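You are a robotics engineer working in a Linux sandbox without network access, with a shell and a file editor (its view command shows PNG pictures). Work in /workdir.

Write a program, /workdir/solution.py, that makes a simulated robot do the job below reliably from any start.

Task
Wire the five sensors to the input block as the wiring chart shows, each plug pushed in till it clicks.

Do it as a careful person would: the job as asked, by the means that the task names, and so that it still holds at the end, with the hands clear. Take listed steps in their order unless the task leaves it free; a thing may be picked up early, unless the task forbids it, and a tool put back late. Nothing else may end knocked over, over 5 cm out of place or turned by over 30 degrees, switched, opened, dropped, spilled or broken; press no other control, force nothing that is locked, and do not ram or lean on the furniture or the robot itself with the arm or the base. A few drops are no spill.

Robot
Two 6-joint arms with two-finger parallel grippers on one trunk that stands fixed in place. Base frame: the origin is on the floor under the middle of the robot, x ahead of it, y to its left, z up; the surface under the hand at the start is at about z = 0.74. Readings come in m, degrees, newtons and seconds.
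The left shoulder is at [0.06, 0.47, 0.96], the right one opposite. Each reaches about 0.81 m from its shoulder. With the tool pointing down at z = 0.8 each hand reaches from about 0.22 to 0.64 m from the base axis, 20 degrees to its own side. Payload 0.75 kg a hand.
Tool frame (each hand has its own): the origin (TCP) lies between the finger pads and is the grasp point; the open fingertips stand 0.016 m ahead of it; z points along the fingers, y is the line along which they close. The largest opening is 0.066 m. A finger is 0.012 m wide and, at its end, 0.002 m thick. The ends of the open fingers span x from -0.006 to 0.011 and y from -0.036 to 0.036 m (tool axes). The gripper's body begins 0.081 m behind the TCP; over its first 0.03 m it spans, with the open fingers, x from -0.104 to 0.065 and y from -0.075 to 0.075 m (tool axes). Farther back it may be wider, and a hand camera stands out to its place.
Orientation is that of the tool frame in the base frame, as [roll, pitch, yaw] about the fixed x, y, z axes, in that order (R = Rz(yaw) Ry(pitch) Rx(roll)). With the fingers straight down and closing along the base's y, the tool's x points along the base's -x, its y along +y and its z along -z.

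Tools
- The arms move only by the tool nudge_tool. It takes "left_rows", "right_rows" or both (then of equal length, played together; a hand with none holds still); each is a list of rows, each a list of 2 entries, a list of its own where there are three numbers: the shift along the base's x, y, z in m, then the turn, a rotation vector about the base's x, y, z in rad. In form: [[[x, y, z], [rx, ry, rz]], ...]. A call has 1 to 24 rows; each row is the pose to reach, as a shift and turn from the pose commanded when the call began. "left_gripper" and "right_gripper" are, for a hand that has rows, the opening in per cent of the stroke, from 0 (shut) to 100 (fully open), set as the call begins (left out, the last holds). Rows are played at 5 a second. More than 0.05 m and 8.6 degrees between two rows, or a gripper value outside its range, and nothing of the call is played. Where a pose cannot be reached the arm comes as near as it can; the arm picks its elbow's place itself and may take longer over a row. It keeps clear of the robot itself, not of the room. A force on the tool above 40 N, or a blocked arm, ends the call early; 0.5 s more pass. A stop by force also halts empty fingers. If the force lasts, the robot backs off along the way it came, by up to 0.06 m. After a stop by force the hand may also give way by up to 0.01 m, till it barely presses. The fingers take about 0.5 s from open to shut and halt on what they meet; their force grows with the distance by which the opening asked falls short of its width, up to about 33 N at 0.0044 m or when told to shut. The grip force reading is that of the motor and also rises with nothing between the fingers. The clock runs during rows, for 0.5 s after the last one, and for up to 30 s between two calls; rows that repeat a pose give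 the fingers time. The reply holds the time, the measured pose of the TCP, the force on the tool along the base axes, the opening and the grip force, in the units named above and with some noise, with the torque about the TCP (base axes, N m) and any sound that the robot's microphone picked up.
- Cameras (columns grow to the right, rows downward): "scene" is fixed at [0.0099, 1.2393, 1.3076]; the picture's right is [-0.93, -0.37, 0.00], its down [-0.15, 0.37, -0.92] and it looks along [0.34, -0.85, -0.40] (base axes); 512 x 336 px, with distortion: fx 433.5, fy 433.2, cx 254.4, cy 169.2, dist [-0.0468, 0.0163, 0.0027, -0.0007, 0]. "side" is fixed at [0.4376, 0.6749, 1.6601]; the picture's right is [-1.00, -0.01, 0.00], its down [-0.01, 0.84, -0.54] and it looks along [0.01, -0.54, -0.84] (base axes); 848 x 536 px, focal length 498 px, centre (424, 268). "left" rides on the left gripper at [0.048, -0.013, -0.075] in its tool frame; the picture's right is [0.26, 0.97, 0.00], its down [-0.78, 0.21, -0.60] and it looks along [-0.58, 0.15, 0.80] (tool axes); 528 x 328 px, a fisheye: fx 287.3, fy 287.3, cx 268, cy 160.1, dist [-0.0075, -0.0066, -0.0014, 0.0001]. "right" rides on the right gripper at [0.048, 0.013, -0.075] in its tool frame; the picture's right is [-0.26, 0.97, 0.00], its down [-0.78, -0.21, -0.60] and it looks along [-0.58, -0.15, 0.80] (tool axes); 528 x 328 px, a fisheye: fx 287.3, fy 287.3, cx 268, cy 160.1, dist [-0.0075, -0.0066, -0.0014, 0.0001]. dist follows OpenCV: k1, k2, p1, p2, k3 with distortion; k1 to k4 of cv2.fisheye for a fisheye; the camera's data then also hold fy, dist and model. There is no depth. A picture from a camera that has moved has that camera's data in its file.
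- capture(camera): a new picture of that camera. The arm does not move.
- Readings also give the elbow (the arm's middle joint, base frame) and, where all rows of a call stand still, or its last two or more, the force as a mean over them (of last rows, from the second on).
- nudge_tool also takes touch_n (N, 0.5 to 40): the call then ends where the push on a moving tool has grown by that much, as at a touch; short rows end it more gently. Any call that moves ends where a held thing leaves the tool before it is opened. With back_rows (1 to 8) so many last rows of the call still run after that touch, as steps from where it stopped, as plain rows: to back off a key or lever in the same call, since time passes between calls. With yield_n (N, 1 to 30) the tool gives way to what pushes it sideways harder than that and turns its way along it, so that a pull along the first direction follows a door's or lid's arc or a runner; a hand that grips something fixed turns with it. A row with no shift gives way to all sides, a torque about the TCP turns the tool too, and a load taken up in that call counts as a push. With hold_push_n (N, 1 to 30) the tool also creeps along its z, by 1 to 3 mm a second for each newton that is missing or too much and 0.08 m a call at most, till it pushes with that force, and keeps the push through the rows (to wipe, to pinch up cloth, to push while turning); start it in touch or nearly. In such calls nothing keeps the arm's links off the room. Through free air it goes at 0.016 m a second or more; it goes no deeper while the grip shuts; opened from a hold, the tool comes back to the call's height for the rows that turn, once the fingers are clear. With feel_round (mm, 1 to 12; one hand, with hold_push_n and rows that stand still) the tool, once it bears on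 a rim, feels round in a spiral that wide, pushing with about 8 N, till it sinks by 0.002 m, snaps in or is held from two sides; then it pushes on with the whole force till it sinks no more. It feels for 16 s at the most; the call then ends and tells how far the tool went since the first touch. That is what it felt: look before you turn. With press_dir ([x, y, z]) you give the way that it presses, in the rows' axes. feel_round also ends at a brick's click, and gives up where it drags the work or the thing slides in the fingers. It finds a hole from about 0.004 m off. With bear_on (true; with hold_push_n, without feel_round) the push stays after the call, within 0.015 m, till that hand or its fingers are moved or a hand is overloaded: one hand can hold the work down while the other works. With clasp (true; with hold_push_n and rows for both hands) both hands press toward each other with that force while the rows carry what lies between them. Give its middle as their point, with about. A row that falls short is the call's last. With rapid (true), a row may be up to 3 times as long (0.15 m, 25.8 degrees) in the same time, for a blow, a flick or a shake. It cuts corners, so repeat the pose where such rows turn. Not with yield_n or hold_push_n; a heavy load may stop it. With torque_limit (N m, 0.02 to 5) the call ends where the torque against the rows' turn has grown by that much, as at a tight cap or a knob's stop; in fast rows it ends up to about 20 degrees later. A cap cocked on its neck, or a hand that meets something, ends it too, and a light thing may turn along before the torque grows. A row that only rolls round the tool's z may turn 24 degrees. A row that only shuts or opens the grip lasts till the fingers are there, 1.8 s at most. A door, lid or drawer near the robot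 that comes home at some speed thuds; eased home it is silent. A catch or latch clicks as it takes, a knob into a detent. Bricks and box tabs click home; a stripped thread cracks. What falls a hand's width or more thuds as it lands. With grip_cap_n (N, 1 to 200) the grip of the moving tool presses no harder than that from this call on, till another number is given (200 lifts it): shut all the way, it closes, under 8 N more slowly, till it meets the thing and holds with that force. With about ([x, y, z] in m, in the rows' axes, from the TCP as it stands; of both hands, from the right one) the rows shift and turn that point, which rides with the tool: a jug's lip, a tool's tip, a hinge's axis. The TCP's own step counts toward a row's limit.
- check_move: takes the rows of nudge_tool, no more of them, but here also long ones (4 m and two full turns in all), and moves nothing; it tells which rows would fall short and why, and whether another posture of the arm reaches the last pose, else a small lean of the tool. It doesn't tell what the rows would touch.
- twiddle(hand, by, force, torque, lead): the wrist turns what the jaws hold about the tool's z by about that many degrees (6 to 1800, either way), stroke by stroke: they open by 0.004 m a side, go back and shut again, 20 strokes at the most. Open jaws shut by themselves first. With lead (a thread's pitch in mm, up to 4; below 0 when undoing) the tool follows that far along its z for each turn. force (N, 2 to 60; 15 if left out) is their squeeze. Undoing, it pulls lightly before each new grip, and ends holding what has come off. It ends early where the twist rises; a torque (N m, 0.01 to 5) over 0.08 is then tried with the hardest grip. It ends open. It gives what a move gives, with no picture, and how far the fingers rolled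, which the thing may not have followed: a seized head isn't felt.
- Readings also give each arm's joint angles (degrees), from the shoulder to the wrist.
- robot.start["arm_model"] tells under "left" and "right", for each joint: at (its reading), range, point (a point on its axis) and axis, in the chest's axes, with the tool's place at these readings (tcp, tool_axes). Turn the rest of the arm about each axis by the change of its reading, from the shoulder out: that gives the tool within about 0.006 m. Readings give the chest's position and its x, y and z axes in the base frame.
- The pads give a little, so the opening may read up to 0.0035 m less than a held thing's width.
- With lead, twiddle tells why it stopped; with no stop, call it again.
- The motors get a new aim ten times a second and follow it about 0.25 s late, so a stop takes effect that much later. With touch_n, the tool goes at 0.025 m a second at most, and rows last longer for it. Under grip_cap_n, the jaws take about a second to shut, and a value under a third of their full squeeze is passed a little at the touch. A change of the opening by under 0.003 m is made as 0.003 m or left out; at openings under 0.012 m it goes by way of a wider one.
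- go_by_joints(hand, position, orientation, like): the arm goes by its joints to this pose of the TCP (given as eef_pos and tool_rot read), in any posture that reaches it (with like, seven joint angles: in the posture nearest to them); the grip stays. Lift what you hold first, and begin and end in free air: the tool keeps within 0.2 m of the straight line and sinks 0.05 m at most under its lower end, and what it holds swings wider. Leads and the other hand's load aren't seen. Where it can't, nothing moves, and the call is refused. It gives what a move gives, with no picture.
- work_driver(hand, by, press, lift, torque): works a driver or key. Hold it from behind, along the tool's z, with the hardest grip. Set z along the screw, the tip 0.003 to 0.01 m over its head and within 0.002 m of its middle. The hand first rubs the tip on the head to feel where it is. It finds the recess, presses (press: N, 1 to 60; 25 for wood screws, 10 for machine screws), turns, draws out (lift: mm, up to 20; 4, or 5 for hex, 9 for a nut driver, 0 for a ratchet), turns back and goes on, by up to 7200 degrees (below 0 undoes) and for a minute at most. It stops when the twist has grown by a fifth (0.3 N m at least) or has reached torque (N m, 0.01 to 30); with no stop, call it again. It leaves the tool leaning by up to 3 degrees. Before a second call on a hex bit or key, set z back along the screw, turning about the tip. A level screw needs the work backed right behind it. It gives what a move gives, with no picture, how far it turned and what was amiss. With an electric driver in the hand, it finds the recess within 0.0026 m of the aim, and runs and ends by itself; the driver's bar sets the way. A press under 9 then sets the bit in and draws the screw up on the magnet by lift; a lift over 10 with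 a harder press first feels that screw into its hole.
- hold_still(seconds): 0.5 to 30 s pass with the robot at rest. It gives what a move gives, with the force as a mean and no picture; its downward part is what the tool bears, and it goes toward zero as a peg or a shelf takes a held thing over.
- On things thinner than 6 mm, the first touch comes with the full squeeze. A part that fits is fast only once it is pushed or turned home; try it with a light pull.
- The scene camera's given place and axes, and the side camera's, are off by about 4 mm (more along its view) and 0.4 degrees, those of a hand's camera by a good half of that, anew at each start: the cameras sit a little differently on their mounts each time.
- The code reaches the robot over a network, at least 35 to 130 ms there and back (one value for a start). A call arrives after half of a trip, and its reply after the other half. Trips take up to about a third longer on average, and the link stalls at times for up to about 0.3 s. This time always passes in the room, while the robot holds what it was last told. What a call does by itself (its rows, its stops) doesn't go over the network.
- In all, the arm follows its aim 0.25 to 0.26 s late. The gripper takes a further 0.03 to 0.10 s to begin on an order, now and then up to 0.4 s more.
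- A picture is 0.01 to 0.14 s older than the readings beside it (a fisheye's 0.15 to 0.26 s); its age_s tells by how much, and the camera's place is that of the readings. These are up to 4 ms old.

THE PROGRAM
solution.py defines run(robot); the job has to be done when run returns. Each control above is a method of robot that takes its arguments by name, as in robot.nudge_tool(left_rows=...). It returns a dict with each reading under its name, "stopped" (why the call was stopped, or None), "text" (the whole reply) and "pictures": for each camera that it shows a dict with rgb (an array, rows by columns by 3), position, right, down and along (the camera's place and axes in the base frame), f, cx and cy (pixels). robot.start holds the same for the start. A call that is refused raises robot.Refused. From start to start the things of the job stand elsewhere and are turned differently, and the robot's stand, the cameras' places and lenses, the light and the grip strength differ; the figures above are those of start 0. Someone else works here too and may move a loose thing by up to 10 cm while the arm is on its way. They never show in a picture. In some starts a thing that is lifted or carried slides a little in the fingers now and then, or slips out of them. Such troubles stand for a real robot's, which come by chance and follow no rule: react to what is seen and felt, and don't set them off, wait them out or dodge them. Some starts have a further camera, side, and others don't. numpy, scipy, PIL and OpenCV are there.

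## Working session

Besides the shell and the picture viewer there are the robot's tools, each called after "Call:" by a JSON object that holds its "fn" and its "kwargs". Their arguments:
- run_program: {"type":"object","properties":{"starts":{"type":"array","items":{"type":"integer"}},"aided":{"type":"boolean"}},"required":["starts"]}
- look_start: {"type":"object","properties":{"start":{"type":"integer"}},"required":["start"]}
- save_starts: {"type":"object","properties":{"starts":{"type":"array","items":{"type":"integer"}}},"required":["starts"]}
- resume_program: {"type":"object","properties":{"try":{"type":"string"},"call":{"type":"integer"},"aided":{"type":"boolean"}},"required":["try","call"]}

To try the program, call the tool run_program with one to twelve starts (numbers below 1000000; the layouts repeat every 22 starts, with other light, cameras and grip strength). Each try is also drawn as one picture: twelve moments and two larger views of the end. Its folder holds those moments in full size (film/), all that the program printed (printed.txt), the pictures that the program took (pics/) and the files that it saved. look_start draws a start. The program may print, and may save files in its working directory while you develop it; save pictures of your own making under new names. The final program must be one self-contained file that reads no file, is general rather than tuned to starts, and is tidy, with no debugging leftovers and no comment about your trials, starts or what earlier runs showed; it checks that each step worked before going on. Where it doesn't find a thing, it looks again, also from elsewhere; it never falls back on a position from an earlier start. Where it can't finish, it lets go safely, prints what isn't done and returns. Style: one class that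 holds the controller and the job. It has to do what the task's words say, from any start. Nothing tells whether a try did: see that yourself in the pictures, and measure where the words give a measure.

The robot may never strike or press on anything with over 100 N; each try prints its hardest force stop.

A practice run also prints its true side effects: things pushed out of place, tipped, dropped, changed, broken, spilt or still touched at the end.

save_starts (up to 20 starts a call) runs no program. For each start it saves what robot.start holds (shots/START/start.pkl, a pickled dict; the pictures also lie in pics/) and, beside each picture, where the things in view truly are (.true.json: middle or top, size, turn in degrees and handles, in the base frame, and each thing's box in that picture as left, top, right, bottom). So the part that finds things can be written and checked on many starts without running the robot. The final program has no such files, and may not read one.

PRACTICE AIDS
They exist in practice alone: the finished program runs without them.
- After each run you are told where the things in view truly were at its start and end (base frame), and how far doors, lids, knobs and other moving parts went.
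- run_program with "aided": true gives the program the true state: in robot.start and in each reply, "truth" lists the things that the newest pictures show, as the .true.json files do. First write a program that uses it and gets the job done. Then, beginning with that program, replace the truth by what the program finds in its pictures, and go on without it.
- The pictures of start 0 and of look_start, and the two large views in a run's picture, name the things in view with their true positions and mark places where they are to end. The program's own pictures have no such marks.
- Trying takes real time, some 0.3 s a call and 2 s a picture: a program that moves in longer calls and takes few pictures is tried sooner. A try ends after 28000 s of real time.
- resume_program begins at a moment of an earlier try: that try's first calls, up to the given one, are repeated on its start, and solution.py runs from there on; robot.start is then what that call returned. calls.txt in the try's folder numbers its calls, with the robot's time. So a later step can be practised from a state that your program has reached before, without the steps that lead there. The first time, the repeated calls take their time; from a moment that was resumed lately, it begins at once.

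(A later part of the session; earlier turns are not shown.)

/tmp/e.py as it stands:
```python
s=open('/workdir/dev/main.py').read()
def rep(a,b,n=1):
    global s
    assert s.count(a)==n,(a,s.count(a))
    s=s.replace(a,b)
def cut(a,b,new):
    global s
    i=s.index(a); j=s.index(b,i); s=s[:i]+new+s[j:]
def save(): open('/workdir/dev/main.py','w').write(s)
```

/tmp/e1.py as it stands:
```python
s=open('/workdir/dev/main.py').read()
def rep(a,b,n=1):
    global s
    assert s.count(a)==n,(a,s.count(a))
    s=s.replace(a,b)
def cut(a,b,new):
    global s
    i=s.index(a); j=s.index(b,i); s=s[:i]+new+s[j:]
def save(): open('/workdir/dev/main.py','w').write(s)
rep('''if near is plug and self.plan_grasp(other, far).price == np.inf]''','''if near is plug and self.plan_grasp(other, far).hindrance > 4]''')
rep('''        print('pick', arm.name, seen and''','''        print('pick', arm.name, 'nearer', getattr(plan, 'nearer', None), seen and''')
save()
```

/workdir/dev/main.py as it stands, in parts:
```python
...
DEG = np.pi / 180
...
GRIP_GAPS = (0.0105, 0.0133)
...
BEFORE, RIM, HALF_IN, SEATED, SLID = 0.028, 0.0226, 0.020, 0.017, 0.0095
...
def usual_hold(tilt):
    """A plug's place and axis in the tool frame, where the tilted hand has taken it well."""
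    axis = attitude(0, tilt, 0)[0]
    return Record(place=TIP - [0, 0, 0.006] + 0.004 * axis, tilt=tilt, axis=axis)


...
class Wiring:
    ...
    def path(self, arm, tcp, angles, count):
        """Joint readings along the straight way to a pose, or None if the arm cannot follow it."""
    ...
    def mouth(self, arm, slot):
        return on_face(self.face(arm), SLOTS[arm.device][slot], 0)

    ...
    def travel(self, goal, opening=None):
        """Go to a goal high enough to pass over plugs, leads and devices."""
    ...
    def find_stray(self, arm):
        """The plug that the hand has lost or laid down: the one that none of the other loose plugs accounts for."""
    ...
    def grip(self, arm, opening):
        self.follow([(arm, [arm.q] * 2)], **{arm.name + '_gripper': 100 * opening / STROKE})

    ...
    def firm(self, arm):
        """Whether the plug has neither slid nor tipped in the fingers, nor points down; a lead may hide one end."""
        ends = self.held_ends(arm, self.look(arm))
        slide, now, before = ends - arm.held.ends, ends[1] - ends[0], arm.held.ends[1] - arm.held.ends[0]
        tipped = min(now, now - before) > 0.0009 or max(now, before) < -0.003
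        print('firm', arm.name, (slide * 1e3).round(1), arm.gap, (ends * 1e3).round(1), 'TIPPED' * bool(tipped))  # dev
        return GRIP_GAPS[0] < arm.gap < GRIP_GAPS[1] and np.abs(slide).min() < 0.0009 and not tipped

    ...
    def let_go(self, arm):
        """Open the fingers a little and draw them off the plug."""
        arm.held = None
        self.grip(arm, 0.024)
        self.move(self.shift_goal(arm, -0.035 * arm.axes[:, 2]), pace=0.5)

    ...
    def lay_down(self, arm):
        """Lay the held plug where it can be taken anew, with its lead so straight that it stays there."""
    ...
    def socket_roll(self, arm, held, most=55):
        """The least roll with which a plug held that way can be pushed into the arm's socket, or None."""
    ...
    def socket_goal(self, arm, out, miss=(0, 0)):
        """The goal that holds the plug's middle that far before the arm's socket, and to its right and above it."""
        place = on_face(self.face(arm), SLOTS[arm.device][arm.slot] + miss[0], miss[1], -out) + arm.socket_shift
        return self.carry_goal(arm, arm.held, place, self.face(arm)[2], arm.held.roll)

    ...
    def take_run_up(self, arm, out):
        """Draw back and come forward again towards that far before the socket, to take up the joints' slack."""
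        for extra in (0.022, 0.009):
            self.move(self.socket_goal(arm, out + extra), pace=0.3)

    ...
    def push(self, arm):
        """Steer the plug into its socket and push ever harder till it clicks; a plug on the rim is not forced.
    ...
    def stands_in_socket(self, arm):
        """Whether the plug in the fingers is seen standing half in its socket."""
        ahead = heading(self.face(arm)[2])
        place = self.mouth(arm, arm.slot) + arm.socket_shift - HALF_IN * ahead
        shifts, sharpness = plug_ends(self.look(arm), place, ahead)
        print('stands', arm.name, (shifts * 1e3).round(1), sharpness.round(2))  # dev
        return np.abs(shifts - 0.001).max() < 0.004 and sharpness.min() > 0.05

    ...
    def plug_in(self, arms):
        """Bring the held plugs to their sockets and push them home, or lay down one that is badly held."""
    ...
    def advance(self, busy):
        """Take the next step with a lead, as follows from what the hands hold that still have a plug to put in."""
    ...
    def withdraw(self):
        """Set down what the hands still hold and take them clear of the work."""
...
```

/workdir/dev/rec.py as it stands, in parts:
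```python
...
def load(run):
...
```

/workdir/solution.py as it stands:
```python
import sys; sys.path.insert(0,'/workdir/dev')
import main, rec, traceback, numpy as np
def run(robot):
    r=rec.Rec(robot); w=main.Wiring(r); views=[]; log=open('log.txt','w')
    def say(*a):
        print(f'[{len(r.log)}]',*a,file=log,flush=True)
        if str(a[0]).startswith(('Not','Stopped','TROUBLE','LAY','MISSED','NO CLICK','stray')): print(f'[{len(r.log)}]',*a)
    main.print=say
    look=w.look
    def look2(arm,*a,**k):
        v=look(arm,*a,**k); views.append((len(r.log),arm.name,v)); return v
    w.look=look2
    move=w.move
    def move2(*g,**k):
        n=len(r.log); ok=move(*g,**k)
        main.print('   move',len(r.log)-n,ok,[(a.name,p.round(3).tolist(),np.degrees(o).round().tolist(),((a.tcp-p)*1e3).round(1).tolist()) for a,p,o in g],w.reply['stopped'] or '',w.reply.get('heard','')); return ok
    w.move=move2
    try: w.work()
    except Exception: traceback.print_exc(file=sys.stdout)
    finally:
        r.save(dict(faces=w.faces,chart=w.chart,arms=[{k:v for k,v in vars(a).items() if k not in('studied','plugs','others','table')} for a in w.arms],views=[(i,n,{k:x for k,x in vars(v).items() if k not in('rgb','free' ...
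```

Call:
{"fn": "run_program", "kwargs": {"starts": [725,747,769,791,813,835]}}

```text
start 725: the program ran to its end; ended at 939 s after 587 calls; force stops 6, the hardest at 40 N; side effects: none; picture: runs/064_start725/film.png
truly, at the start (base frame, m): sensor lead middle [0.419, 0.118, 0.743]; sensor plug middle [0.401, 0.453, 0.747], turned 3.0 degrees; sensor plug middle [0.436, -0.216, 0.747], turned -176.0 degrees; sensor lead middle [0.536, 0.233, 0.743]; sensor plug middle [0.488, 0.561, 0.746], turned -179.0 degrees; sensor plug middle [0.601, -0.094, 0.746], turned 8.0 degrees; sensor lead middle [0.486, 0.155, 0.743]; sensor plug middle [0.48, 0.49, 0.747], turned 0.0 degrees; sensor plug middle [0.49, -0.179, 0.747], turned -179.0 degrees; sensor lead middle [0.526, 0.193, 0.744]; sensor plug middle [0.521, 0.527, 0.746], turned -176.0 degrees; sensor plug middle [0.522, -0.141, 0.746], turned -1.0 degrees; sensor lead middle [0.562, 0.098, 0.744]; sensor plug middle [0.582, 0.432, 0.746], turned 180.0 degrees; sensor plug middle [0.543, -0.236, 0.746], turned -3.0 degrees
truly, at the end (base frame, m): sensor lead middle [0.49, 0.249, 0.758]; sensor plug middle [0.599, 0.499, 0.79], turned -71.0 degrees; sensor plug middle [0.6, 0.009, 0.79], turned -94.0 degrees; sensor lead middle [0.498, 0.147, 0.762]; sensor plug middle [0.599, 0.394, 0.79], turned 90.0 degrees; sensor plug middle [0.599, 0.05, 0.789], turned -93.0 degrees; sensor lead middle [0.487, 0.096, 0.757]; sensor plug middle [0.6, 0.343, 0.79], turned 87.0 degrees; sensor plug middle [0.595, -0.159, 0.788], turned 177.0 degrees; sensor lead middle [0.497, 0.183, 0.759]; sensor plug middle [0.599, 0.447, 0.789], turned 87.0 degrees; sensor plug middle [0.6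, -0.075, 0.79], turned -92.0 degrees; sensor lead middle [0.48, 0.071, 0.76]; sensor plug middle [0.599, 0.292, 0.79], turned -89.0 degrees; sensor plug middle [0.599, -0.034, 0.79], turned -90.0 degrees
[80] LAY DOWN right [ 0.456 -0.277  0.765]
[91] stray right [ 0.455 -0.277  0.747] [ 0.453 -0.28   0.747]
[112] LAY DOWN right [ 0.426 -0.277  0.765]
[123] stray right [ 0.423 -0.279  0.747] [ 0.424 -0.282  0.747]
[301] LAY DOWN left [0.43  0.503 0.765]
[312] stray left [0.43  0.503 0.747] [0.434 0.492 0.747]
[351] NO CLICK left stuck
[426] LAY DOWN right [ 0.426 -0.157  0.765]
[436] stray right [ 0.436 -0.107  0.747] [ 0.432 -0.103  0.747]
[541] TROUBLE a plug slipped out of the right hand
[555] stray right [ 0.607 -0.151  0.803] None
Traceback (most recent call last):
  File "/workdir/dev/main.py", line 1428, in wire
    self.advance(busy)
    ~~~~~~~~~~~~^^^^^^
  File "/workdir/dev/main.py", line 1408, in advance
    self.take_other_end(*empty)
    ~~~~~~~~~~~~~~~~~~~^^^^^^^^
  File "/workdir/dev/main.py", line 1114, in take_other_end
    raise LookupError(f'a plug for the {arm.device} was not found')
LookupError: a plug for the block was not found
[555] TROUBLE a plug for the block was not found
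[583] stray right [ 0.613 -0.15   0.79 ] None
Traceback (most recent call last):
  File "/workdir/dev/main.py", line 1428, in wire
    self.advance(busy)
    ~~~~~~~~~~~~^^^^^^
  File "/workdir/dev/main.py", line 1408, in advance
    self.take_other_end(*empty)
    ~~~~~~~~~~~~~~~~~~~^^^^^^^^
  File "/workdir/dev/main.py", line 1114, in take_other_end
    raise LookupError(f'a plug for the {arm.device} was not found')
LookupError: a plug for the block was not found
[583] TROUBLE a plug for the block was not found
[587] Not wired: DISC.

start 747: the program ran to its end; ended at 647 s after 432 calls; force stops 2, the hardest at 40 N; side effects: none; picture: runs/064_start747/film.png
truly, at the start (base frame, m): sensor lead middle [0.419, 0.118, 0.743]; sensor plug middle [0.401, 0.452, 0.747], turned 3.0 degrees; sensor plug middle [0.436, -0.216, 0.747], turned -176.0 degrees; sensor lead middle [0.536, 0.233, 0.743]; sensor plug middle [0.488, 0.561, 0.746], turned -179.0 degrees; sensor plug middle [0.601, -0.095, 0.746], turned 8.0 degrees; sensor lead middle [0.486, 0.155, 0.743]; sensor plug middle [0.48, 0.49, 0.747], turned 0.0 degrees; sensor plug middle [0.49, -0.18, 0.747], turned -179.0 degrees; sensor lead middle [0.526, 0.193, 0.744]; sensor plug middle [0.521, 0.527, 0.746], turned -176.0 degrees; sensor plug middle [0.521, -0.141, 0.746], turned -1.0 degrees; sensor lead middle [0.562, 0.098, 0.744]; sensor plug middle [0.582, 0.432, 0.746], turned 180.0 degrees; sensor plug middle [0.543, -0.236, 0.746], turned -3.0 degrees
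truly, at the end (base frame, m): sensor lead middle [0.488, 0.242, 0.762]; sensor plug middle [0.599, 0.498, 0.789], turned 88.0 degrees; sensor plug middle [0.599, 0.008, 0.79], turned -98.0 degrees; sensor lead middle [0.504, 0.203, 0.764]; sensor plug middle [0.599, 0.395, 0.79], turned 87.0 degrees; sensor plug middle [0.599, 0.049, 0.79], turned -92.0 degrees; sensor lead middle [0.495, 0.108, 0.759]; sensor plug middle [0.6, 0.343, 0.789], turned -36.0 degrees; sensor plug middle [0.6, -0.16, 0.79], turned -102.0 degrees; sensor lead middle [0.499, 0.186, 0.76]; sensor plug middle [0.599, 0.447, 0.789], turned -83.0 degrees; sensor plug middle [0.6, -0.076, 0.79], turned -90.0 degrees; sensor lead middle [0.449, 0.105, 0.758]; sensor plug middle [0.6, 0.291, 0.789], turned 87.0 degrees; sensor plug middle [0.6, -0.034, 0.79], turned 101.0 degrees
[73] LAY DOWN right [ 0.441 -0.278  0.765]
[84] stray right [ 0.438 -0.28   0.747] [ 0.439 -0.282  0.747]

start 769: the program ran to its end; ended at 917 s after 584 calls; force stops 6, the hardest at 40 N; side effects: none; picture: runs/064_start769/film.png
truly, at the start (base frame, m): sensor lead middle [0.419, 0.118, 0.743]; sensor plug middle [0.401, 0.452, 0.747], turned 3.0 degrees; sensor plug middle [0.436, -0.216, 0.747], turned -176.0 degrees; sensor lead middle [0.536, 0.233, 0.743]; sensor plug middle [0.488, 0.561, 0.746], turned -179.0 degrees; sensor plug middle [0.601, -0.095, 0.746], turned 8.0 degrees; sensor lead middle [0.486, 0.155, 0.743]; sensor plug middle [0.48, 0.49, 0.747], turned 0.0 degrees; sensor plug middle [0.49, -0.18, 0.747], turned -179.0 degrees; sensor lead middle [0.526, 0.193, 0.744]; sensor plug middle [0.521, 0.527, 0.746], turned -176.0 degrees; sensor plug middle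 [0.521, -0.141, 0.746], turned -1.0 degrees; sensor lead middle [0.562, 0.098, 0.744]; sensor plug middle [0.582, 0.432, 0.746], turned 180.0 degrees; sensor plug middle [0.543, -0.236, 0.746], turned -3.0 degrees
truly, at the end (base frame, m): sensor lead middle [0.491, 0.24, 0.76]; sensor plug middle [0.599, 0.498, 0.789], turned 16.0 degrees; sensor plug middle [0.6, 0.008, 0.79], turned -93.0 degrees; sensor lead middle [0.487, 0.165, 0.758]; sensor plug middle [0.599, 0.394, 0.789], turned 87.0 degrees; sensor plug middle [0.599, 0.05, 0.789], turned -93.0 degrees; sensor lead middle [0.501, 0.187, 0.758]; sensor plug middle [0.6, 0.447, 0.79], turned -87.0 degrees; sensor plug middle [0.6, -0.076, 0.79], turned -92.0 degrees; sensor lead middle [0.519, 0.121, 0.759]; sensor plug middle [0.6, 0.343, 0.789], turned -86.0 degrees; sensor plug middle [0.6, -0.16, 0.79], turned -88.0 degrees; sensor lead middle [0.449, 0.115, 0.757]; sensor plug middle [0.6, 0.291, 0.79], turned -87.0 degrees; sensor plug middle [0.6, -0.034, 0.79], turned -90.0 degrees
[80] LAY DOWN right [ 0.426 -0.278  0.765]
[91] stray right [ 0.425 -0.278  0.747] [ 0.422 -0.279  0.747]
[265] LAY DOWN right [ 0.426 -0.158  0.765]
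[284] stray right [ 0.425 -0.159  0.747] [ 0.429 -0.165  0.747]
[305] LAY DOWN right [ 0.426 -0.218  0.765]
[324] stray right [ 0.424 -0.219  0.747] [ 0.428 -0.224  0.747]
[423] MISSED right 0.0172
[439] MISSED right 0.0172

start 791: the program ran to its end; ended at 680 s after 458 calls; force stops 4, the hardest at 40 N; side effects: none; picture: runs/064_start791/film.png
truly, at the start (base frame, m): sensor lead middle [0.419, 0.118, 0.743]; sensor plug middle [0.401, 0.453, 0.747], turned 3.0 degrees; sensor plug middle [0.436, -0.216, 0.747], turned -176.0 degrees; sensor lead middle [0.536, 0.233, 0.743]; sensor plug middle [0.488, 0.561, 0.746], turned -179.0 degrees; sensor plug middle [0.601, -0.094, 0.746], turned 8.0 degrees; sensor lead middle [0.486, 0.155, 0.743]; sensor plug middle [0.48, 0.49, 0.747], turned 0.0 degrees; sensor plug middle [0.49, -0.179, 0.747], turned -179.0 degrees; sensor lead middle [0.526, 0.193, 0.744]; sensor plug middle [0.521, 0.527, 0.746], turned -176.0 degrees; sensor plug middle [0.522, -0.141, 0.746], turned -1.0 degrees; sensor lead middle [0.562, 0.098, 0.744]; sensor plug middle [0.582, 0.432, 0.746], turned 180.0 degrees; sensor plug middle [0.543, -0.236, 0.746], turned -3.0 degrees
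truly, at the end (base frame, m): sensor lead middle [0.49, 0.237, 0.76]; sensor plug middle [0.599, 0.499, 0.789], turned 87.0 degrees; sensor plug middle [0.6, 0.008, 0.79], turned -108.0 degrees; sensor lead middle [0.485, 0.182, 0.758]; sensor plug middle [0.6, 0.395, 0.79], turned 89.0 degrees; sensor plug middle [0.6, 0.05, 0.79], turned -91.0 degrees; sensor lead middle [0.488, 0.102, 0.76]; sensor plug middle [0.6, 0.343, 0.79], turned -89.0 degrees; sensor plug middle [0.6, -0.16, 0.79], turned -90.0 degrees; sensor lead middle [0.501, 0.188, 0.757]; sensor plug middle [0.599, 0.447, 0.79], turned 89.0 degrees; sensor plug middle [0.6, -0.076, 0.79], turned 91.0 degrees; sensor lead middle [0.449, 0.105, 0.757]; sensor plug middle [0.599, 0.291, 0.79], turned 87.0 degrees; sensor plug middle [0.6, -0.034, 0.79], turned -105.0 degrees
[80] LAY DOWN right [ 0.441 -0.277  0.765]
[91] stray right [ 0.441 -0.278  0.747] [ 0.439 -0.281  0.747]

start 813: the program ran to its end; ended at 664 s after 438 calls; force stops 2, the hardest at 40 N; side effects: none; picture: runs/064_start813/film.png
truly, at the start (base frame, m): sensor lead middle [0.419, 0.118, 0.743]; sensor plug middle [0.401, 0.452, 0.747], turned 3.0 degrees; sensor plug middle [0.436, -0.216, 0.747], turned -176.0 degrees; sensor lead middle [0.536, 0.233, 0.743]; sensor plug middle [0.488, 0.561, 0.746], turned -179.0 degrees; sensor plug middle [0.601, -0.095, 0.746], turned 8.0 degrees; sensor lead middle [0.486, 0.155, 0.743]; sensor plug middle [0.48, 0.49, 0.747], turned 0.0 degrees; sensor plug middle [0.49, -0.18, 0.747], turned -179.0 degrees; sensor lead middle [0.526, 0.193, 0.744]; sensor plug middle [0.521, 0.527, 0.746], turned -176.0 degrees; sensor plug middle [0.521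, -0.141, 0.746], turned -1.0 degrees; sensor lead middle [0.562, 0.098, 0.744]; sensor plug middle [0.582, 0.432, 0.746], turned 180.0 degrees; sensor plug middle [0.543, -0.236, 0.746], turned -3.0 degrees
truly, at the end (base frame, m): sensor lead middle [0.488, 0.242, 0.763]; sensor plug middle [0.599, 0.499, 0.789], turned 87.0 degrees; sensor plug middle [0.6, 0.008, 0.79], turned -98.0 degrees; sensor lead middle [0.513, 0.195, 0.763]; sensor plug middle [0.599, 0.395, 0.79], turned 87.0 degrees; sensor plug middle [0.599, 0.049, 0.79], turned -90.0 degrees; sensor lead middle [0.494, 0.109, 0.759]; sensor plug middle [0.6, 0.343, 0.79], turned -89.0 degrees; sensor plug middle [0.599, -0.16, 0.789], turned -97.0 degrees; sensor lead middle [0.498, 0.187, 0.758]; sensor plug middle [0.6, 0.447, 0.79], turned -88.0 degrees; sensor plug middle [0.599, -0.076, 0.789], turned -92.0 degrees; sensor lead middle [0.447, 0.11, 0.759]; sensor plug middle [0.6, 0.291, 0.79], turned -89.0 degrees; sensor plug middle [0.6, -0.034, 0.79], turned -90.0 degrees
[80] LAY DOWN right [ 0.441 -0.278  0.765]
[91] stray right [ 0.441 -0.278  0.747] [ 0.44  -0.281  0.747]

start 835: the program ran to its end; ended at 683 s after 462 calls; force stops 7, the hardest at 40 N; side effects: none; picture: runs/064_start835/film.png
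truly, at the start (base frame, m): sensor lead middle [0.419, 0.118, 0.743]; sensor plug middle [0.401, 0.453, 0.747], turned 3.0 degrees; sensor plug middle [0.436, -0.216, 0.747], turned -176.0 degrees; sensor lead middle [0.536, 0.233, 0.743]; sensor plug middle [0.488, 0.561, 0.746], turned -179.0 degrees; sensor plug middle [0.601, -0.094, 0.746], turned 8.0 degrees; sensor lead middle [0.486, 0.155, 0.743]; sensor plug middle [0.48, 0.49, 0.747], turned 0.0 degrees; sensor plug middle [0.49, -0.179, 0.747], turned -179.0 degrees; sensor lead middle [0.526, 0.193, 0.744]; sensor plug middle [0.521, 0.527, 0.746], turned -176.0 degrees; sensor plug middle [0.522, -0.141, 0.746], turned -1.0 degrees; sensor lead middle [0.562, 0.098, 0.744]; sensor plug middle [0.582, 0.432, 0.746], turned 180.0 degrees; sensor plug middle [0.543, -0.236, 0.746], turned -3.0 degrees
truly, at the end (base frame, m): sensor lead middle [0.486, 0.093, 0.767]; sensor plug middle [0.6, 0.343, 0.79], turned -90.0 degrees; sensor plug middle [0.6, -0.16, 0.79], turned -93.0 degrees; sensor lead middle [0.462, 0.202, 0.757]; sensor plug middle [0.6, 0.395, 0.79], turned 89.0 degrees; sensor plug middle [0.599, 0.05, 0.789], turned -93.0 degrees; sensor lead middle [0.493, 0.186, 0.757]; sensor plug middle [0.599, 0.447, 0.789], turned -85.0 degrees; sensor plug middle [0.599, -0.075, 0.789], turned -95.0 degrees; sensor lead middle [0.472, 0.18, 0.76]; sensor plug middle [0.6, 0.291, 0.79], turned -90.0 degrees; sensor plug middle [0.6, -0.034, 0.79], turned -90.0 degrees; sensor lead middle [0.483, 0.244, 0.76]; sensor plug middle [0.599, 0.499, 0.789], turned -83.0 degrees; sensor plug middle [0.6, 0.009, 0.79], turned -92.0 degrees
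[72] LAY DOWN right [ 0.456 -0.277  0.765]
[83] stray right [ 0.455 -0.278  0.747] [ 0.452 -0.281  0.747]
[179] LAY DOWN left [0.431 0.503 0.765]
[190] stray left [0.43  0.502 0.747] [0.431 0.542 0.747]
```

```bash
cd /workdir && awk -F'[][]' '$2>=470 && $2<=560' runs/064_start725/log.txt | cut -c1-250; grep -h "^\[[0-9]*\] pick right nearer 0.0" runs/064_*/log.txt | cut -c1-200
```

```text
[470] push left 1 18   [ 0.4 -0.9 15.3] [ 0.1 -0.  -0. ] [-32.   1.   5.] [18. -0.  0.] [23. -1. -4.]
[471] try left [0.2 0.2] [ 0.8  0.6 28.2] click 0.0156 20
[473]    move 1 True [('left', [0.593, 0.444, 0.834], [-0.0, 10.0, -0.0], [-0.4, -0.1, -5.6])]  
[474] push right 3 0.033   [-0.4  2.2 34.6] [-0.1 -0.2 -0.2] [-10.  -8.   3.]
[475] push right 3 0.0305   [ 0.4 -0.6 32.6] [ 0.  -0.1 -0.2] [-11.  -8.   2.]
[476] push right 3 0.028   [-0.6  0.8 28.6] [0.1 0.1 0. ] [-11.  -8.   1.]
[477] push right 3 0   [ 0.3 -0.  23. ] [-0.  -0.3 -0.1] [-17. -11.   3.] [0. 0. 0.] [ 5.  2. -2.]
[478] push right 3 5   [-0.   0.2 21.7] [-0.1 -0.3  0.1] [-6. -1.  1.] [5. 0. 0.] [-5. -8. -0.]
[479] push right 3 10   [ 0.2  0.3 20.4] [ 0.  -0.2  0.1] [-24.  -9.   0.] [10.  0.  0.] [13.  0.  1.]
[480] push right 3 14   [ 0.2  0.2 18. ] [ 0.3  0.1 -0. ] [-13.  -1.   1.] [14.  0.  0.] [ 2. -8.  0.]
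[481] push right 3 17  snap [-0.1  0.3 15.5] [0.2 0.5 0. ] [-25.  -6.  -0.] [17.  0.  0.] [14. -2.  2.]
[482] push right 3 18  the force on the tool passed   [ 0.1  0.3 15.5] [ 0.  -0.3 -0.3] [-6. -4.  1.] [18.  0.  0.] [-6. -4. -0.]
[483] try right [0.5 0.8] [-0.6  0.8 28.6] click 0.0155 17
[485]    move 1 True [('right', [0.587, -0.081, 0.831], [1.0, 17.0, 18.0], [-2.3, 0.4, -7.4])]  
[485] ===== DISC 6
[486]    move 1 True [('left', [0.493, 0.471, 1.017], [90.0, -22.0, 0.0], [4.8, 1.3, -4.0])]  
[488]    move 1 True [('right', [0.488, -0.125, 1.017], [-90.0, -22.0, 0.0], [5.2, 4.0, 4.7])]  
[490]    move 1 True [('left', [0.536, 0.501, 1.018], [90.0, -22.0, -12.0], [2.3, -0.0, 1.0])]  
[492]    move 1 True [('right', [0.531, -0.155, 1.018], [-90.0, -22.0, 12.0], [0.7, -1.2, -0.5])]  
[493] survey left [(0.482, 0.484, 90, np.float64(0.93))]
[493] survey right [(0.484, -0.165, -70, np.float64(0.92))]
[494]    move 1 True [('left', [0.5, 0.489, 0.878], [90.0, -22.0, 0.0], [-4.7, 0.0, 1.3])]  
[495]   close left 0.93 [(array([0.482, 0.484]), 90, np.float64(0.94))]
[495] pick left nearer 0 (array([0.482, 0.484, 0.747]), 90, np.float64(0.94)) (0.0, np.float64(0.0), (array([90., 10.,  0.]), np.float64(0.024), np.float64(0.0)))
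[496]    move 1 True [('left', [0.482, 0.47, 0.827], [90.0, 10.0, 0.0], [-1.1, 0.1, 0.8])]  
[497]    move 1 True [('left', [0.482, 0.476, 0.79], [90.0, 10.0, 0.0], [-0.8, -1.6, -1.6])]  
[498]    move 1 True [('left', [0.482, 0.479, 0.772], [90.0, 10.0, 0.0], [-0.5, 0.7, 0.8])]  
[499]    move 1 True [('left', [0.482, 0.481, 0.762], [90.0, 10.0, 0.0], [0.7, 0.1, -0.1])]  
[500]    move 1 True [('left', [0.482, 0.482, 0.757], [90.0, 10.0, 0.0], [-0.1, -0.3, 0.5])]  
[501]   lowest -0.0001 gap 0.0125 [-1. -0.  6.]
[502]   place [-0.4 -0.5 10.5] ends [0.5 0.7]
[503]    move 1 True [('left', [0.481, 0.479, 0.775], [90.0, 10.0, -0.0], [-0.5, 0.2, -1.6])]  
[503] LIFT left
[504]    move 1 True [('left', [0.481, 0.479, 0.825], [90.0, 10.0, 1.0], [1.1, -1.5, -0.4])]  
[505]    move 1 True [('right', [0.502, -0.163, 0.878], [-70.0, -22.0, 0.0], [-1.5, 1.1, 4.5])]  
[506]   close right 0.92 [(array([ 0.4826, -0.163 ]), -72, np.float64(0.94))]
[506] pick right nearer 0 (array([ 0.4826, -0.163 ,  0.747 ]), -72, np.float64(0.94)) (0.0, np.float64(0.0), (array([-72.,  10.,   0.]), np.float64(0.024), np.float64(0.0)))
[507]    move 1 True [('right', [0.478, -0.149, 0.827], [-72.0, 10.0, 0.0], [-2.5, -0.9, 0.0])]  
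[508]    move 1 True [('right', [0.48, -0.155, 0.79], [-72.0, 10.0, 0.0], [0.6, -2.3, 0.6])]  
[509]    move 1 True [('right', [0.481, -0.158, 0.772], [-72.0, 10.0, 0.0], [-0.6, 0.8, 0.4])]  
[510]    move 1 True [('right', [0.482, -0.16, 0.762], [-72.0, 10.0, 0.0], [-0.7, 1.4, -1.2])]  
[511]    move 1 True [('right', [0.482, -0.161, 0.757], [-72.0, 10.0, 0.0], [-0.4, 0.4, 0.5])]  
[512]   lowest -0.0 gap 0.0126 [-7. -7.  2.]
[513]   place [-0.8 -1.2 10.6] ends [-0.2 -0.8]
[514]    move 1 True [('left', [0.484, 0.457, 0.828], [90.0, 10.0, -0.0], [-1.4, 1.5, -0.8])]  
[515]    move 1 True [('right', [0.482, -0.157, 0.775], [-72.0, 10.0, 0.0], [-1.7, -2.7, -5.0])]  
[516]    move 1 True [('left', [0.483, 0.448, 0.825], [90.0, 10.0, -0.0], [-2.7, 1.7, -1.2]), ('right', [0.481, -0.15, 0.825], [-72.0, 11.0, -1.0], [0.3, 0.9, -1.4])]  
[517]    move 1 True [('left', [0.564, 0.34, 0.825], [-1.0, 10.0, 0.0], [-1.8, 1.2, -5.0]), ('right', [0.562, -0.152, 0.825], [1.0, 10.0, 3.0], [-0.0, 0.9, 3.5])]  
[518]    move 1 True [('left', [0.564, 0.34, 0.8], [-1.0, 10.0, 0.0], [-1.7, -0.4, 0.6]), ('right', [0.562, -0.152, 0.8], [1.0, 10.0, 3.0], [1.2, 0.7, 2.2])]  
[519]    move 1 True [('left', [0.575, 0.34, 0.8], [-1.0, 10.0, 0.0], [0.5, -1.3, -1.1]), ('right', [0.573, -0.152, 0.8], [1.0, 10.0, 3.0], [-1.5, -1.0, -1.6])]  
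[520] firm left [ 0.  -0.2] 0.0125 [-0.  -0.1] 
[521] ring left [-0.3  0.3 -0.3] 10 0
[522] firm right [0. 0.] 0.0126 [ 0.  -0.5] 
[523] ring right [-0.  -0.4  0. ] 10 3
[524] push left 3 0.033   [ 0.7  0.2 32.9] [-0.2 -0.   0. ] [-10.   2.   2.]
[525] push left 3 0.0305   [ 0.2  0.3 30.7] [-0.2 -0.   0.1] [-9.  2.  1.]
[526] push left 3 0.028   [ 0.4 -0.4 27.4] [-0.2 -0.   0.1] [-9.  2.  2.]
[527] push left 3 0   [ 0.7  0.1 22.3] [ 0.2 -0.3 -0.1] [-12.   3.   2.] [0. 0. 0.] [ 3. -0. -1.]
[528] push left 3 5   [ 0.5  0.  20.9] [ 0.2 -0.3 -0.1] [-11.   2.   1.] [ 5. -0.  0.] [2. 1. 1.]
[529] push left 3 10   [ 0.1 -0.1 18.9] [-0.  -0.1 -0. ] [-17.   2.   1.] [10. -0.  0.] [7. 0. 0.]
[530] push left 3 14  snap [ 0.1 -0.1 16.1] [-0.   0.1 -0.1] [-20.   1.  -2.] [14. -0.  0.] [10.  1.  3.]
[531] push left 3 18   [ 0.4 -0.3 14.4] [ 0.1  0.1 -0.1] [-28.   3.  -0.] [18. -0.  0.] [19. -1.  2.]
[532] try left [0.2 0.2] [ 0.4 -0.4 27.4] click 0.0146 14
[534]    move 1 True [('left', [0.591, 0.34, 0.834], [-0.0, 10.0, -0.0], [0.1, 1.5, -5.1])]  
[535] push right 5 0.033   [-0.8 -0.2 34.5] [ 0.3 -0.   0.1] [-11.  -7.   2.]
[536] push right 5 0.0305   [-0.3  0.6 30. ] [ 0.2 -0.1  0.1] [-12.  -7.   0.]
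[537] push right 5 0.028   [-0.2  1.  28.9] [ 0.1 -0.2 -0. ] [-12.  -8.   1.]
[538] push right 5 0   [ 0.1  0.4 23.7] [ 0.  -0.1 -0. ] [-9. -5.  1.] [0. 0. 0.] [-3. -3. -1.]
[539] push right 5 5   [ 0.1  0.3 22.2] [ 0.1 -0.  -0.2] [-17.  -7.   0.] [5. 0. 0.] [ 4. -0.  0.]
[540] push right 5 10   [-0.1  0.3 19.5] [-0.1  0.1 -0.3] [-7.  3.  2.] [10.  0.  0.] [ -5. -10.  -2.]
[541] TROUBLE a plug slipped out of the right hand
[541] Trying again: a plug slipped out of the right hand.
[542]    move 1 True [('right', [0.604, -0.152, 0.82], [1.0, 12.0, 4.0], [-0.9, 0.2, -3.1])]  
[542]    move 0 False [('right', [0.488, -0.125, 1.017], [-90.0, -22.0, 0.0], [114.8, -27.2, -199.7])]  
[543]    move 1 True [('right', [0.38, -0.127, 0.98], [0.0, 0.0, 0.0], [1.8, 1.4, 0.8])]  
[544]    move 1 True [('right', [0.488, -0.125, 1.017], [-90.0, -22.0, 0.0], [1.0, 1.4, -4.5])]  
[546]    move 1 True [('right', [0.531, -0.155, 1.018], [-90.0, -22.0, 12.0], [2.5, -1.8, -0.7])]  
[548]    move 1 True [('right', [0.435, 0.015, 1.008], [-90.0, -22.0, 24.0], [-1.8, 2.0, 3.3])]  
[550]    move 1 True [('right', [0.508, -0.265, 1.017], [-90.0, -22.0, 0.0], [-0.9, -2.2, 4.5])]  
[552]    move 1 True [('right', [0.408, -0.045, 1.017], [-90.0, -22.0, 0.0], [-3.2, 1.0, -3.2])]  
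[554]    move 1 True [('right', [0.423, 0.055, 1.012], [-90.0, -35.0, 12.0], [4.1, 0.8, -2.9])]  
[555] survey right [(0.601, -0.171, 144, np.float64(0.68)), (0.585, -0.151, -178, np.float64(0.68))]
[555] stray right [ 0.607 -0.151  0.803] None
[555] TROUBLE a plug for the block was not found
[555] Putting a lead off: a plug for the block was not found.
[556]    move 1 True [('left', [0.38, 0.473, 0.98], [0.0, 0.0, 0.0], [5.2, 1.5, 2.2])]  
[557]    move 1 True [('right', [0.38, -0.127, 0.98], [0.0, 0.0, 0.0], [-0.5, -1.0, 2.7])]  
[558]    move 1 True [('left', [0.536, 0.477, 0.87], [-1.0, 9.0, 0.0], [-2.0, -0.3, -5.1])]  
[560]    move 1 True [('left', [0.535, 0.392, 0.87], [-1.0, 9.0, 0.0], [-0.3, -1.4, -1.5])]  
[53] pick right nearer 0.0015 (array([ 0.5999, -0.0853,  0.747 ]), -79, np.float64(0.81)) (np.float64(0.67), np.float64(18.47), (array([-79.,   0.,  30.]), 0.019, np.float64(0.0)))
[45] pick right nearer 0.0015 (array([ 0.5992, -0.0865,  0.747 ]), -77, np.float64(0.8)) (np.float64(0.82), np.float64(18.47), (array([-77.,   0.,  30.]), 0.019, np.float64(0.0)))
[53] pick right nearer 0.0015 (array([ 0.5994, -0.086 ,  0.747 ]), -78, np.float64(0.82)) (np.float64(0.75), np.float64(18.47), (array([-78.,   0.,  30.]), 0.019, np.float64(0.0)))
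[53] pick right nearer 0.0015 (array([ 0.6002, -0.0841,  0.747 ]), -79, np.float64(0.83)) (np.float64(0.58), np.float64(18.47), (array([-79.,   0.,  30.]), 0.019, np.float64(0.0)))
[53] pick right nearer 0.0015 (array([ 0.6002, -0.0857,  0.747 ]), -79, np.float64(0.82)) (np.float64(0.63), np.float64(18.47), (array([-79.,   0.,  30.]), 0.019, np.float64(0.0)))
[45] pick right nearer 0.0015 (array([ 0.5989, -0.0856,  0.747 ]), -79, np.float64(0.85)) (np.float64(0.6), np.float64(18.47), (array([-79.,   0.,  30.]), 0.019, np.float64(0.0)))
```

```bash
cd /workdir && python3 - <<'EOF'
import sys; sys.path.insert(0,'dev')
import rec, numpy as np
d=rec.load('064_start725')
for i in range(535,545):
    n,k,r=d['log'][i-1]
    print(i,n,r['time'],r['right_eef_pos'],r['right_tool_rot'],r['right_finger_gap'],r['right_grip_force'],r['right_ft_force'],r['stopped'],r.get('heard'))
print(d['log'][540][2]['text'][:1500])
print([ (v.call,v.arm) for v in d['views'] if v.call>515])
EOF
grep -h "slipped" runs/0[45]*/log.txt runs/06*/log.txt | grep TROUBLE | wc -l; grep -B3 -H "TROUBLE a plug slipped" runs/04[5-9]*/log.txt runs/0[56]*/log.txt | cut -c1-200; awk -F'[][]' '$2>=556' runs/064_start725/log.txt | grep -E "recheck|survey" | cut -c1-260
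```

```text
535 nudge_tool 856.8 [0.5781, -0.1586, 0.7991] [179.4, 10.9, -176.6] 0.0125 32.9 [-11.1, -7.4, 1.7] None None
536 nudge_tool 858.2 [0.5827, -0.1591, 0.7999] [179.5, 10.8, -176.7] 0.0125 32.6 [-12.5, -7.4, 0.3] None None
537 nudge_tool 859.6 [0.5838, -0.1592, 0.8004] [179.6, 10.7, -176.8] 0.0125 33.0 [-11.9, -8.1, 1.0] None None
538 nudge_tool 861.2 [0.589, -0.1595, 0.7997] [179.6, 10.8, -176.9] 0.0125 32.6 [-9.2, -4.8, 1.4] None None
539 nudge_tool 862.8 [0.5905, -0.1594, 0.7997] [179.8, 10.9, -176.8] 0.0125 33.1 [-17.0, -7.2, 0.0] None None
540 nudge_tool 864.4 [0.5932, -0.1592, 0.7997] [179.9, 11.0, -177.0] 0.0125 33.3 [-7.2, 2.6, 2.2] None None
541 nudge_tool 866.3 [0.6064, -0.1596, 0.8122] [178.8, 13.2, -177.7] 0.0 25.1 [-4.3, -2.1, 0.0] stopped in row 5 (right hand): the held thing left the tool; the commanded pose is now the measured one None
542 nudge_tool 867.5 [0.6055, -0.1594, 0.8159] [178.9, 12.8, -177.8] 0.0 26.0 [-0.8, 0.6, -3.0] None None
543 nudge_tool 870.5 [0.3867, -0.1326, 0.9799] [-177.2, 1.7, -178.0] 0.0 25.9 [4.9, 5.3, -1.3] None None
544 nudge_tool 874.7 [0.4923, -0.1307, 1.0083] [178.7, -17.3, 91.7] 0.066 0.0 [8.3, 5.8, 1.4] None None
time: 866.3
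left_eef_pos: [0.5898, 0.3447, 0.8314]
left_tool_rot: [178.9, 9.5, 179.4]
left_ft_force: [-1.1, 1.1, 0.1]
left_mean force: [6.88, -1.55, -2.83]
left_moment: [-0.07, 0.04, 0.0]
left_finger_gap: 0.0244
left_grip_force: 0.1
left_joint angles: [14.5, 40.3, 0.0, 73.7, -3.9, 57.2, 15.8]
left_elbow: [0.2919, 0.41, 1.15]
right_eef_pos: [0.6064, -0.1596, 0.8122]
right_tool_rot: [178.8, 13.2, -177.7]
right_ft_force: [-4.3, -2.1, 0.0]
right_mean force: [-17.9, -4.67, 0.39]
right_moment: [0.06, -0.14, -0.02]
right_finger_gap: 0.0
right_grip_force: 25.1
right_joint angles: [31.3, 60.5, 0.0, 39.0, -5.7, 68.5, 30.3]
right_elbow: [0.3077, -0.3189, 1.056]
right joints allow a turn about the tool's z of: [140.0, -200.0]
chest position: [0.0001, 0.0001, 0.96]
chest axes: [[1.0, 0.0, 0.0], [0.0, 1.0, 0.0], [0.0, 0.0, 1.0]]
stops so far: 6, the hardest at 40 N
stopped in row 5 (right hand): the held thing left the tool; the commanded pose is now the measured one
[(520, 'left'), (521, 'left'), (522, 'right'), (523, 'right'), (545, 'right'), (547, 'right'), (549, 'right'), (551, 'right'), (553, 'right'), (555, 'right'), (559, 'left'), (561, 'left'), (563, 'left'), (566, 'right'), (568, 'right'), (570, 'right'), (573, 'right'), (575, 'right'), (577, 'right'), (579, 'right'), (581, 'right'), (583, 'right')]
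6
runs/045_start350/log.txt-[59]    move 1 True [('right', [0.547, -0.196, 1.017], [-90.0, -22.0, 0.0], [0.9, 0.3, 0.1])]  
runs/045_start350/log.txt-[60] survey right [(0.536, -0.225, -89, np.float64(0.93)), (0.438, -0.284, -98, np.float64(0.93)), (0.491, -0.183, -56, np.float64(0.93)), (0.381, -0.279, -90, np.float64(0.9
runs/045_start350/log.txt-[60] tug [(np.float64(0.0105), np.float64(0.674))]
runs/045_start350/log.txt:[61] TROUBLE a plug slipped out of the left hand
--
runs/045_start351/log.txt-[306]    move 1 True [('right', [0.518, -0.13, 0.76], [-91.0, 17.0, 12.0], [-0.6, -0.4, -0.7])]  
runs/045_start351/log.txt-[307]   lowest -0.0012 gap 0.0121 [4. 4. 6.]
runs/045_start351/log.txt-[308]   place [-0.   0.9 13.1] ends [-0.7 -1.5]
runs/045_start351/log.txt:[309] TROUBLE a plug slipped out of the right hand
--
runs/048_start351/log.txt-[63]    move 1 True [('right', [0.589, -0.072, 0.76], [97.0, 10.0, -24.0], [-0.4, -0.8, 0.3])]  
runs/048_start351/log.txt-[64]   lowest -0.0003 gap 0.011 [-6. -5.  4.]
runs/048_start351/log.txt-[65]   place [-1.6  3.1 16.3] ends [-0.3  4.5]
runs/048_start351/log.txt:[66] TROUBLE a plug slipped out of the right hand
--
runs/049_start351/log.txt-[435] stretch 0.6637 0.0216 [ 3. -3. -3.] [ 9. 13. -4.] 
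runs/049_start351/log.txt-[436]    move 1 True [('left', [0.482, 0.478, 0.83], [76.0, 10.0, -0.0], [-1.4, 11.1, -2.8]), ('right', [0.466, -0.116, 0.771], [-78.0, 17.0, -1.0], [7.0, -9.2, 2.9])]  
runs/049_start351/log.txt-[437]    move 1 True [('left', [0.48, 0.479, 0.826], [77.0, 10.0, 0.0], [-1.7, 1.5, -0.9]), ('right', [0.473, -0.115, 0.825], [-79.0, 17.0, -0.0], [0.0, -0.5, -6.5])]  
runs/049_start351/log.txt:[438] TROUBLE a plug slipped out of the right hand
--
runs/064_start725/log.txt-[538] push right 5 0   [ 0.1  0.4 23.7] [ 0.  -0.1 -0. ] [-9. -5.  1.] [0. 0. 0.] [-3. -3. -1.]
runs/064_start725/log.txt-[539] push right 5 5   [ 0.1  0.3 22.2] [ 0.1 -0.  -0.2] [-17.  -7.   0.] [5. 0. 0.] [ 4. -0.  0.]
runs/064_start725/log.txt-[540] push right 5 10   [-0.1  0.3 19.5] [-0.1  0.1 -0.3] [-7.  3.  2.] [10.  0.  0.] [ -5. -10.  -2.]
runs/064_start725/log.txt:[541] TROUBLE a plug slipped out of the right hand
[563] recheck left [[2.28, 3.03, 0.0, 2.95, 1.32], [0.0, 2.6, 1.33, 0.0, 1.3], [1.45, 0.0, 0.0, 2.58, 2.37]]
[570] recheck right [[2.09, 0.0, 0.0, 0.0, 0.0, 0.0], [1.52, 2.1, 2.44, 2.68, 0.0, 0.0], [0.0, 2.12, 0.0, 0.0, 1.09, 0.81]]
[583] survey right [(0.602, -0.172, 145, np.float64(0.67)), (0.585, -0.152, -180, np.float64(0.67))]
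```

```bash
cd /workdir && grep -n "def push_home" -A 52 dev/main.py | cut -c1-170; grep -n "def take_other_end" -A 16 dev/main.py | cut -c1-170; grep -n "def usual_hold" -A 5 dev/main.py
```

```text
1346:    def push_home(self, arm):
1347-        """Push the held plug into its socket: a little aside where it misses, with a new hold where it sticks."""
1348-        half_in = False
1349-        for tries_left in reversed(range(5)):
1350-            result = self.push(arm)
1351-            if result == 'click':
1352-                return True
1353-            print('NO CLICK', arm.name, result)  # dev
1354-            if result == 'rim': self.stands_in_socket(arm)  # dev
1355-            half_in = half_in or (result == 'stuck' and self.stands_in_socket(arm))
1356-            if half_in and tries_left:
1357-                self.grip(arm, 0.03)
1358-                hold = usual_hold(arm.held.tilt)
1359-                hold.roll, hold.ends = self.socket_roll(arm, hold), arm.held.ends
1360-                arm.held = arm.held if hold.roll is None else hold
1361-                self.take_run_up(arm, HALF_IN)
1362-            else:
1363-                self.take_run_up(arm, BEFORE)
1364-                if result == 'stuck' or not self.firm(arm):
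1365-                    return False
1366-        return False
1367-
1368-    def plug_in(self, arms):
1369-        """Bring the held plugs to their sockets and push them home, or lay down one that is badly held."""
1370-        for arm in arms:
1371-            arm.held.roll, arm.socket_shift = self.socket_roll(arm, arm.held), 0
1372-            if arm.held.roll is None:
1373-                return self.lay_down(arm)
1374-        if not self.carry(*[self.socket_goal(arm, 0.048) for arm in arms]):
1375-            return self.put_down(next((arm for arm in arms if arm.name in str(self.reply['stopped'])), arms[0]))
1376-        self.move(*[self.socket_goal(arm, 0.037) for arm in arms], pace=0.3)
1377-        for arm in arms:
1378-            if not self.firm(arm):
1379-                return self.lay_down(arm)
1380-            arm.socket_shift = ring_shift(self.look(arm), self.face(arm), SLOTS[arm.device][arm.slot])
1381-            print('ring', arm.name, (arm.socket_shift * 1e3).round(1), round(arm.held.tilt / DEG), round(arm.held.roll / DEG))  # dev
1382-        for arm in arms:
1383-            if not self.push_home(arm):
1384-                return self.lay_down(arm)
1385-            arm.filled.append(arm.slot)
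1386-            self.let_go(arm)
1387-
1388-    def recheck(self, arm):
1389-        """Look at the arm's sockets, and strike off those whose plugs have come out again."""
1390-        goals = [self.face_goal(arm, u, 0.08, 0.08, 0) for u in (-0.085, 0, 0.085)]
1391-        views = [self.look(arm) for goal in goals if goal and self.travel(goal, STROKE)]
1392-        print('recheck', arm.name, [[round(float(lead_contrast(view, self.face(arm), u)), 2) for u in SLOTS[arm.device]] for view in views])  # dev
1393-        for slot in list(arm.filled):
1394-            contrasts = [lead_contrast(view, self.face(arm), SLOTS[arm.device][slot]) for view in views]
1395-            if 0 < max(contrasts, default=0) < 1.2:
1396-                print(f'A plug has come out of the {arm.device}.')
1397-                arm.filled.remove(slot)
1398-        self.travel(self.rest(arm))
1107:    def take_other_end(self, arm):
1108-        """Take the free plug of the lead that the other hand holds or has plugged in."""
1109-        other = self.other(arm)
1110-        if arm.stray is not None:
1111-            plug = self.find_stray(arm)
1112-            print('stray', arm.name, arm.stray.round(3), plug and plug.place.round(3))  # dev
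1113-            if not plug and not other.held:
1114-                raise LookupError(f'a plug for the {arm.device} was not found')
1115-            if (plug and self.pick(arm, plug)) or not other.held:
1116-                return
1117-            y = (plug.place if plug else arm.stray)[1] + other.side * (LEAD_SPAN - 0.07)
1118-            self.carry(self.outward_goal(other, np.array([self.face(other)[0] - 0.12, y, PLUG_Z + 0.018])))
1119-            arm.stray = None
1120-            self.survey(arm)
1121-        plug, across = arm.plugs[0] if len(arm.plugs) == 1 and self.one_lead_left() else None, 0
1122-        for turn, limit in enumerate((1.5, 2.5, 4.5, 6.5, 9)):
1123-            if turn or not plug:
536:def usual_hold(tilt):
537-    """A plug's place and axis in the tool frame, where the tilted hand has taken it well."""
538-    axis = attitude(0, tilt, 0)[0]
539-    return Record(place=TIP - [0, 0, 0.006] + 0.004 * axis, tilt=tilt, axis=axis)
540-
541-
```

```bash
cd /workdir && cat /tmp/e.py - > /tmp/e1.py <<'EOF'
rep('''tilt=tilt, axis=axis)


def finger_outline''','''tilt=tilt, axis=axis, ends=np.zeros(2))


def finger_outline''')
rep('''        if arm.stray is not None:
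            plug = self.find_stray(arm)
''','''        if arm.stray is not None:
            if np.linalg.norm(arm.stray - self.mouth(arm, arm.slot)) < 0.035 and self.reach_standing_plug(arm):
                self.seat(arm)
                return
            plug = self.find_stray(arm)
''')
cut('''    def push_home(self, arm):''','''    def plug_in(self, arms):''','''    def reach_standing_plug(self, arm):
        """Bring the open fingers about a lost plug that still stands in the arm's socket. False if none does."""
        self.grip(arm, 0.03)
        arm.held = usual_hold(min(arm.prices, key=arm.prices.get) - DEG)
        arm.held.roll = self.socket_roll(arm, arm.held)
        if self.travel(self.socket_goal(arm, HALF_IN)) and self.stands_in_socket(arm):
            self.take_run_up(arm, HALF_IN)
        else:
            self.let_go(arm)
        return bool(arm.held)

    def push_home(self, arm):
        """Push the held plug into its socket: a little aside where it misses, with a new hold where it sticks."""
        half_in = arm.gap > GRIP_GAPS[1]
        for tries_left in reversed(range(5)):
            result = self.push(arm)
            if result == 'click':
                return
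            print('NO CLICK', arm.name, result)  # dev
            if result == 'rim': self.stands_in_socket(arm)  # dev
            half_in = half_in or (result == 'stuck' and self.stands_in_socket(arm))
            if half_in and tries_left:
                self.grip(arm, 0.03)
                hold = usual_hold(arm.held.tilt)
                hold.roll = self.socket_roll(arm, hold)
                arm.held = arm.held if hold.roll is None else hold
                self.take_run_up(arm, HALF_IN)
            else:
                self.take_run_up(arm, BEFORE)
                if result == 'stuck' or not self.firm(arm):
                    return

    def seat(self, arm):
        """Push the plug home and let go of it, or else lay it down. A click counts even if the plug then slips."""
        clicks = self.clicks
        try:
            self.push_home(arm)
        finally:
            if self.clicks > clicks:
                arm.filled.append(arm.slot)
                self.let_go(arm)
        if arm.held:
            self.lay_down(arm)
        return arm.slot in arm.filled

''')
rep('''            if not self.push_home(arm):
                return self.lay_down(arm)
            arm.filled.append(arm.slot)
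            self.let_go(arm)
''','''            if not self.seat(arm):
                break
''')
save()
EOF
python3 /tmp/e1.py; python3 -m py_compile dev/main.py
cat > dev/exp.py <<'EOF'
for _ in range(8):
    busy=[a for a in w.arms if a.slot not in a.filled]
    if not busy: break
    try: w.advance(busy)
    except (RuntimeError,LookupError) as e: print('ERR', e)
print('FILLED',[a.filled for a in w.arms])
w.withdraw()
EOF
echo '{"old":"main_v17","run":"064_start725","calls":[541],"method":"take_other_end","mute":["@"]}' > dev/resume.json; echo 0 > dev/count; cp dev/resume.py solution.py
```

```text
(no output)
```

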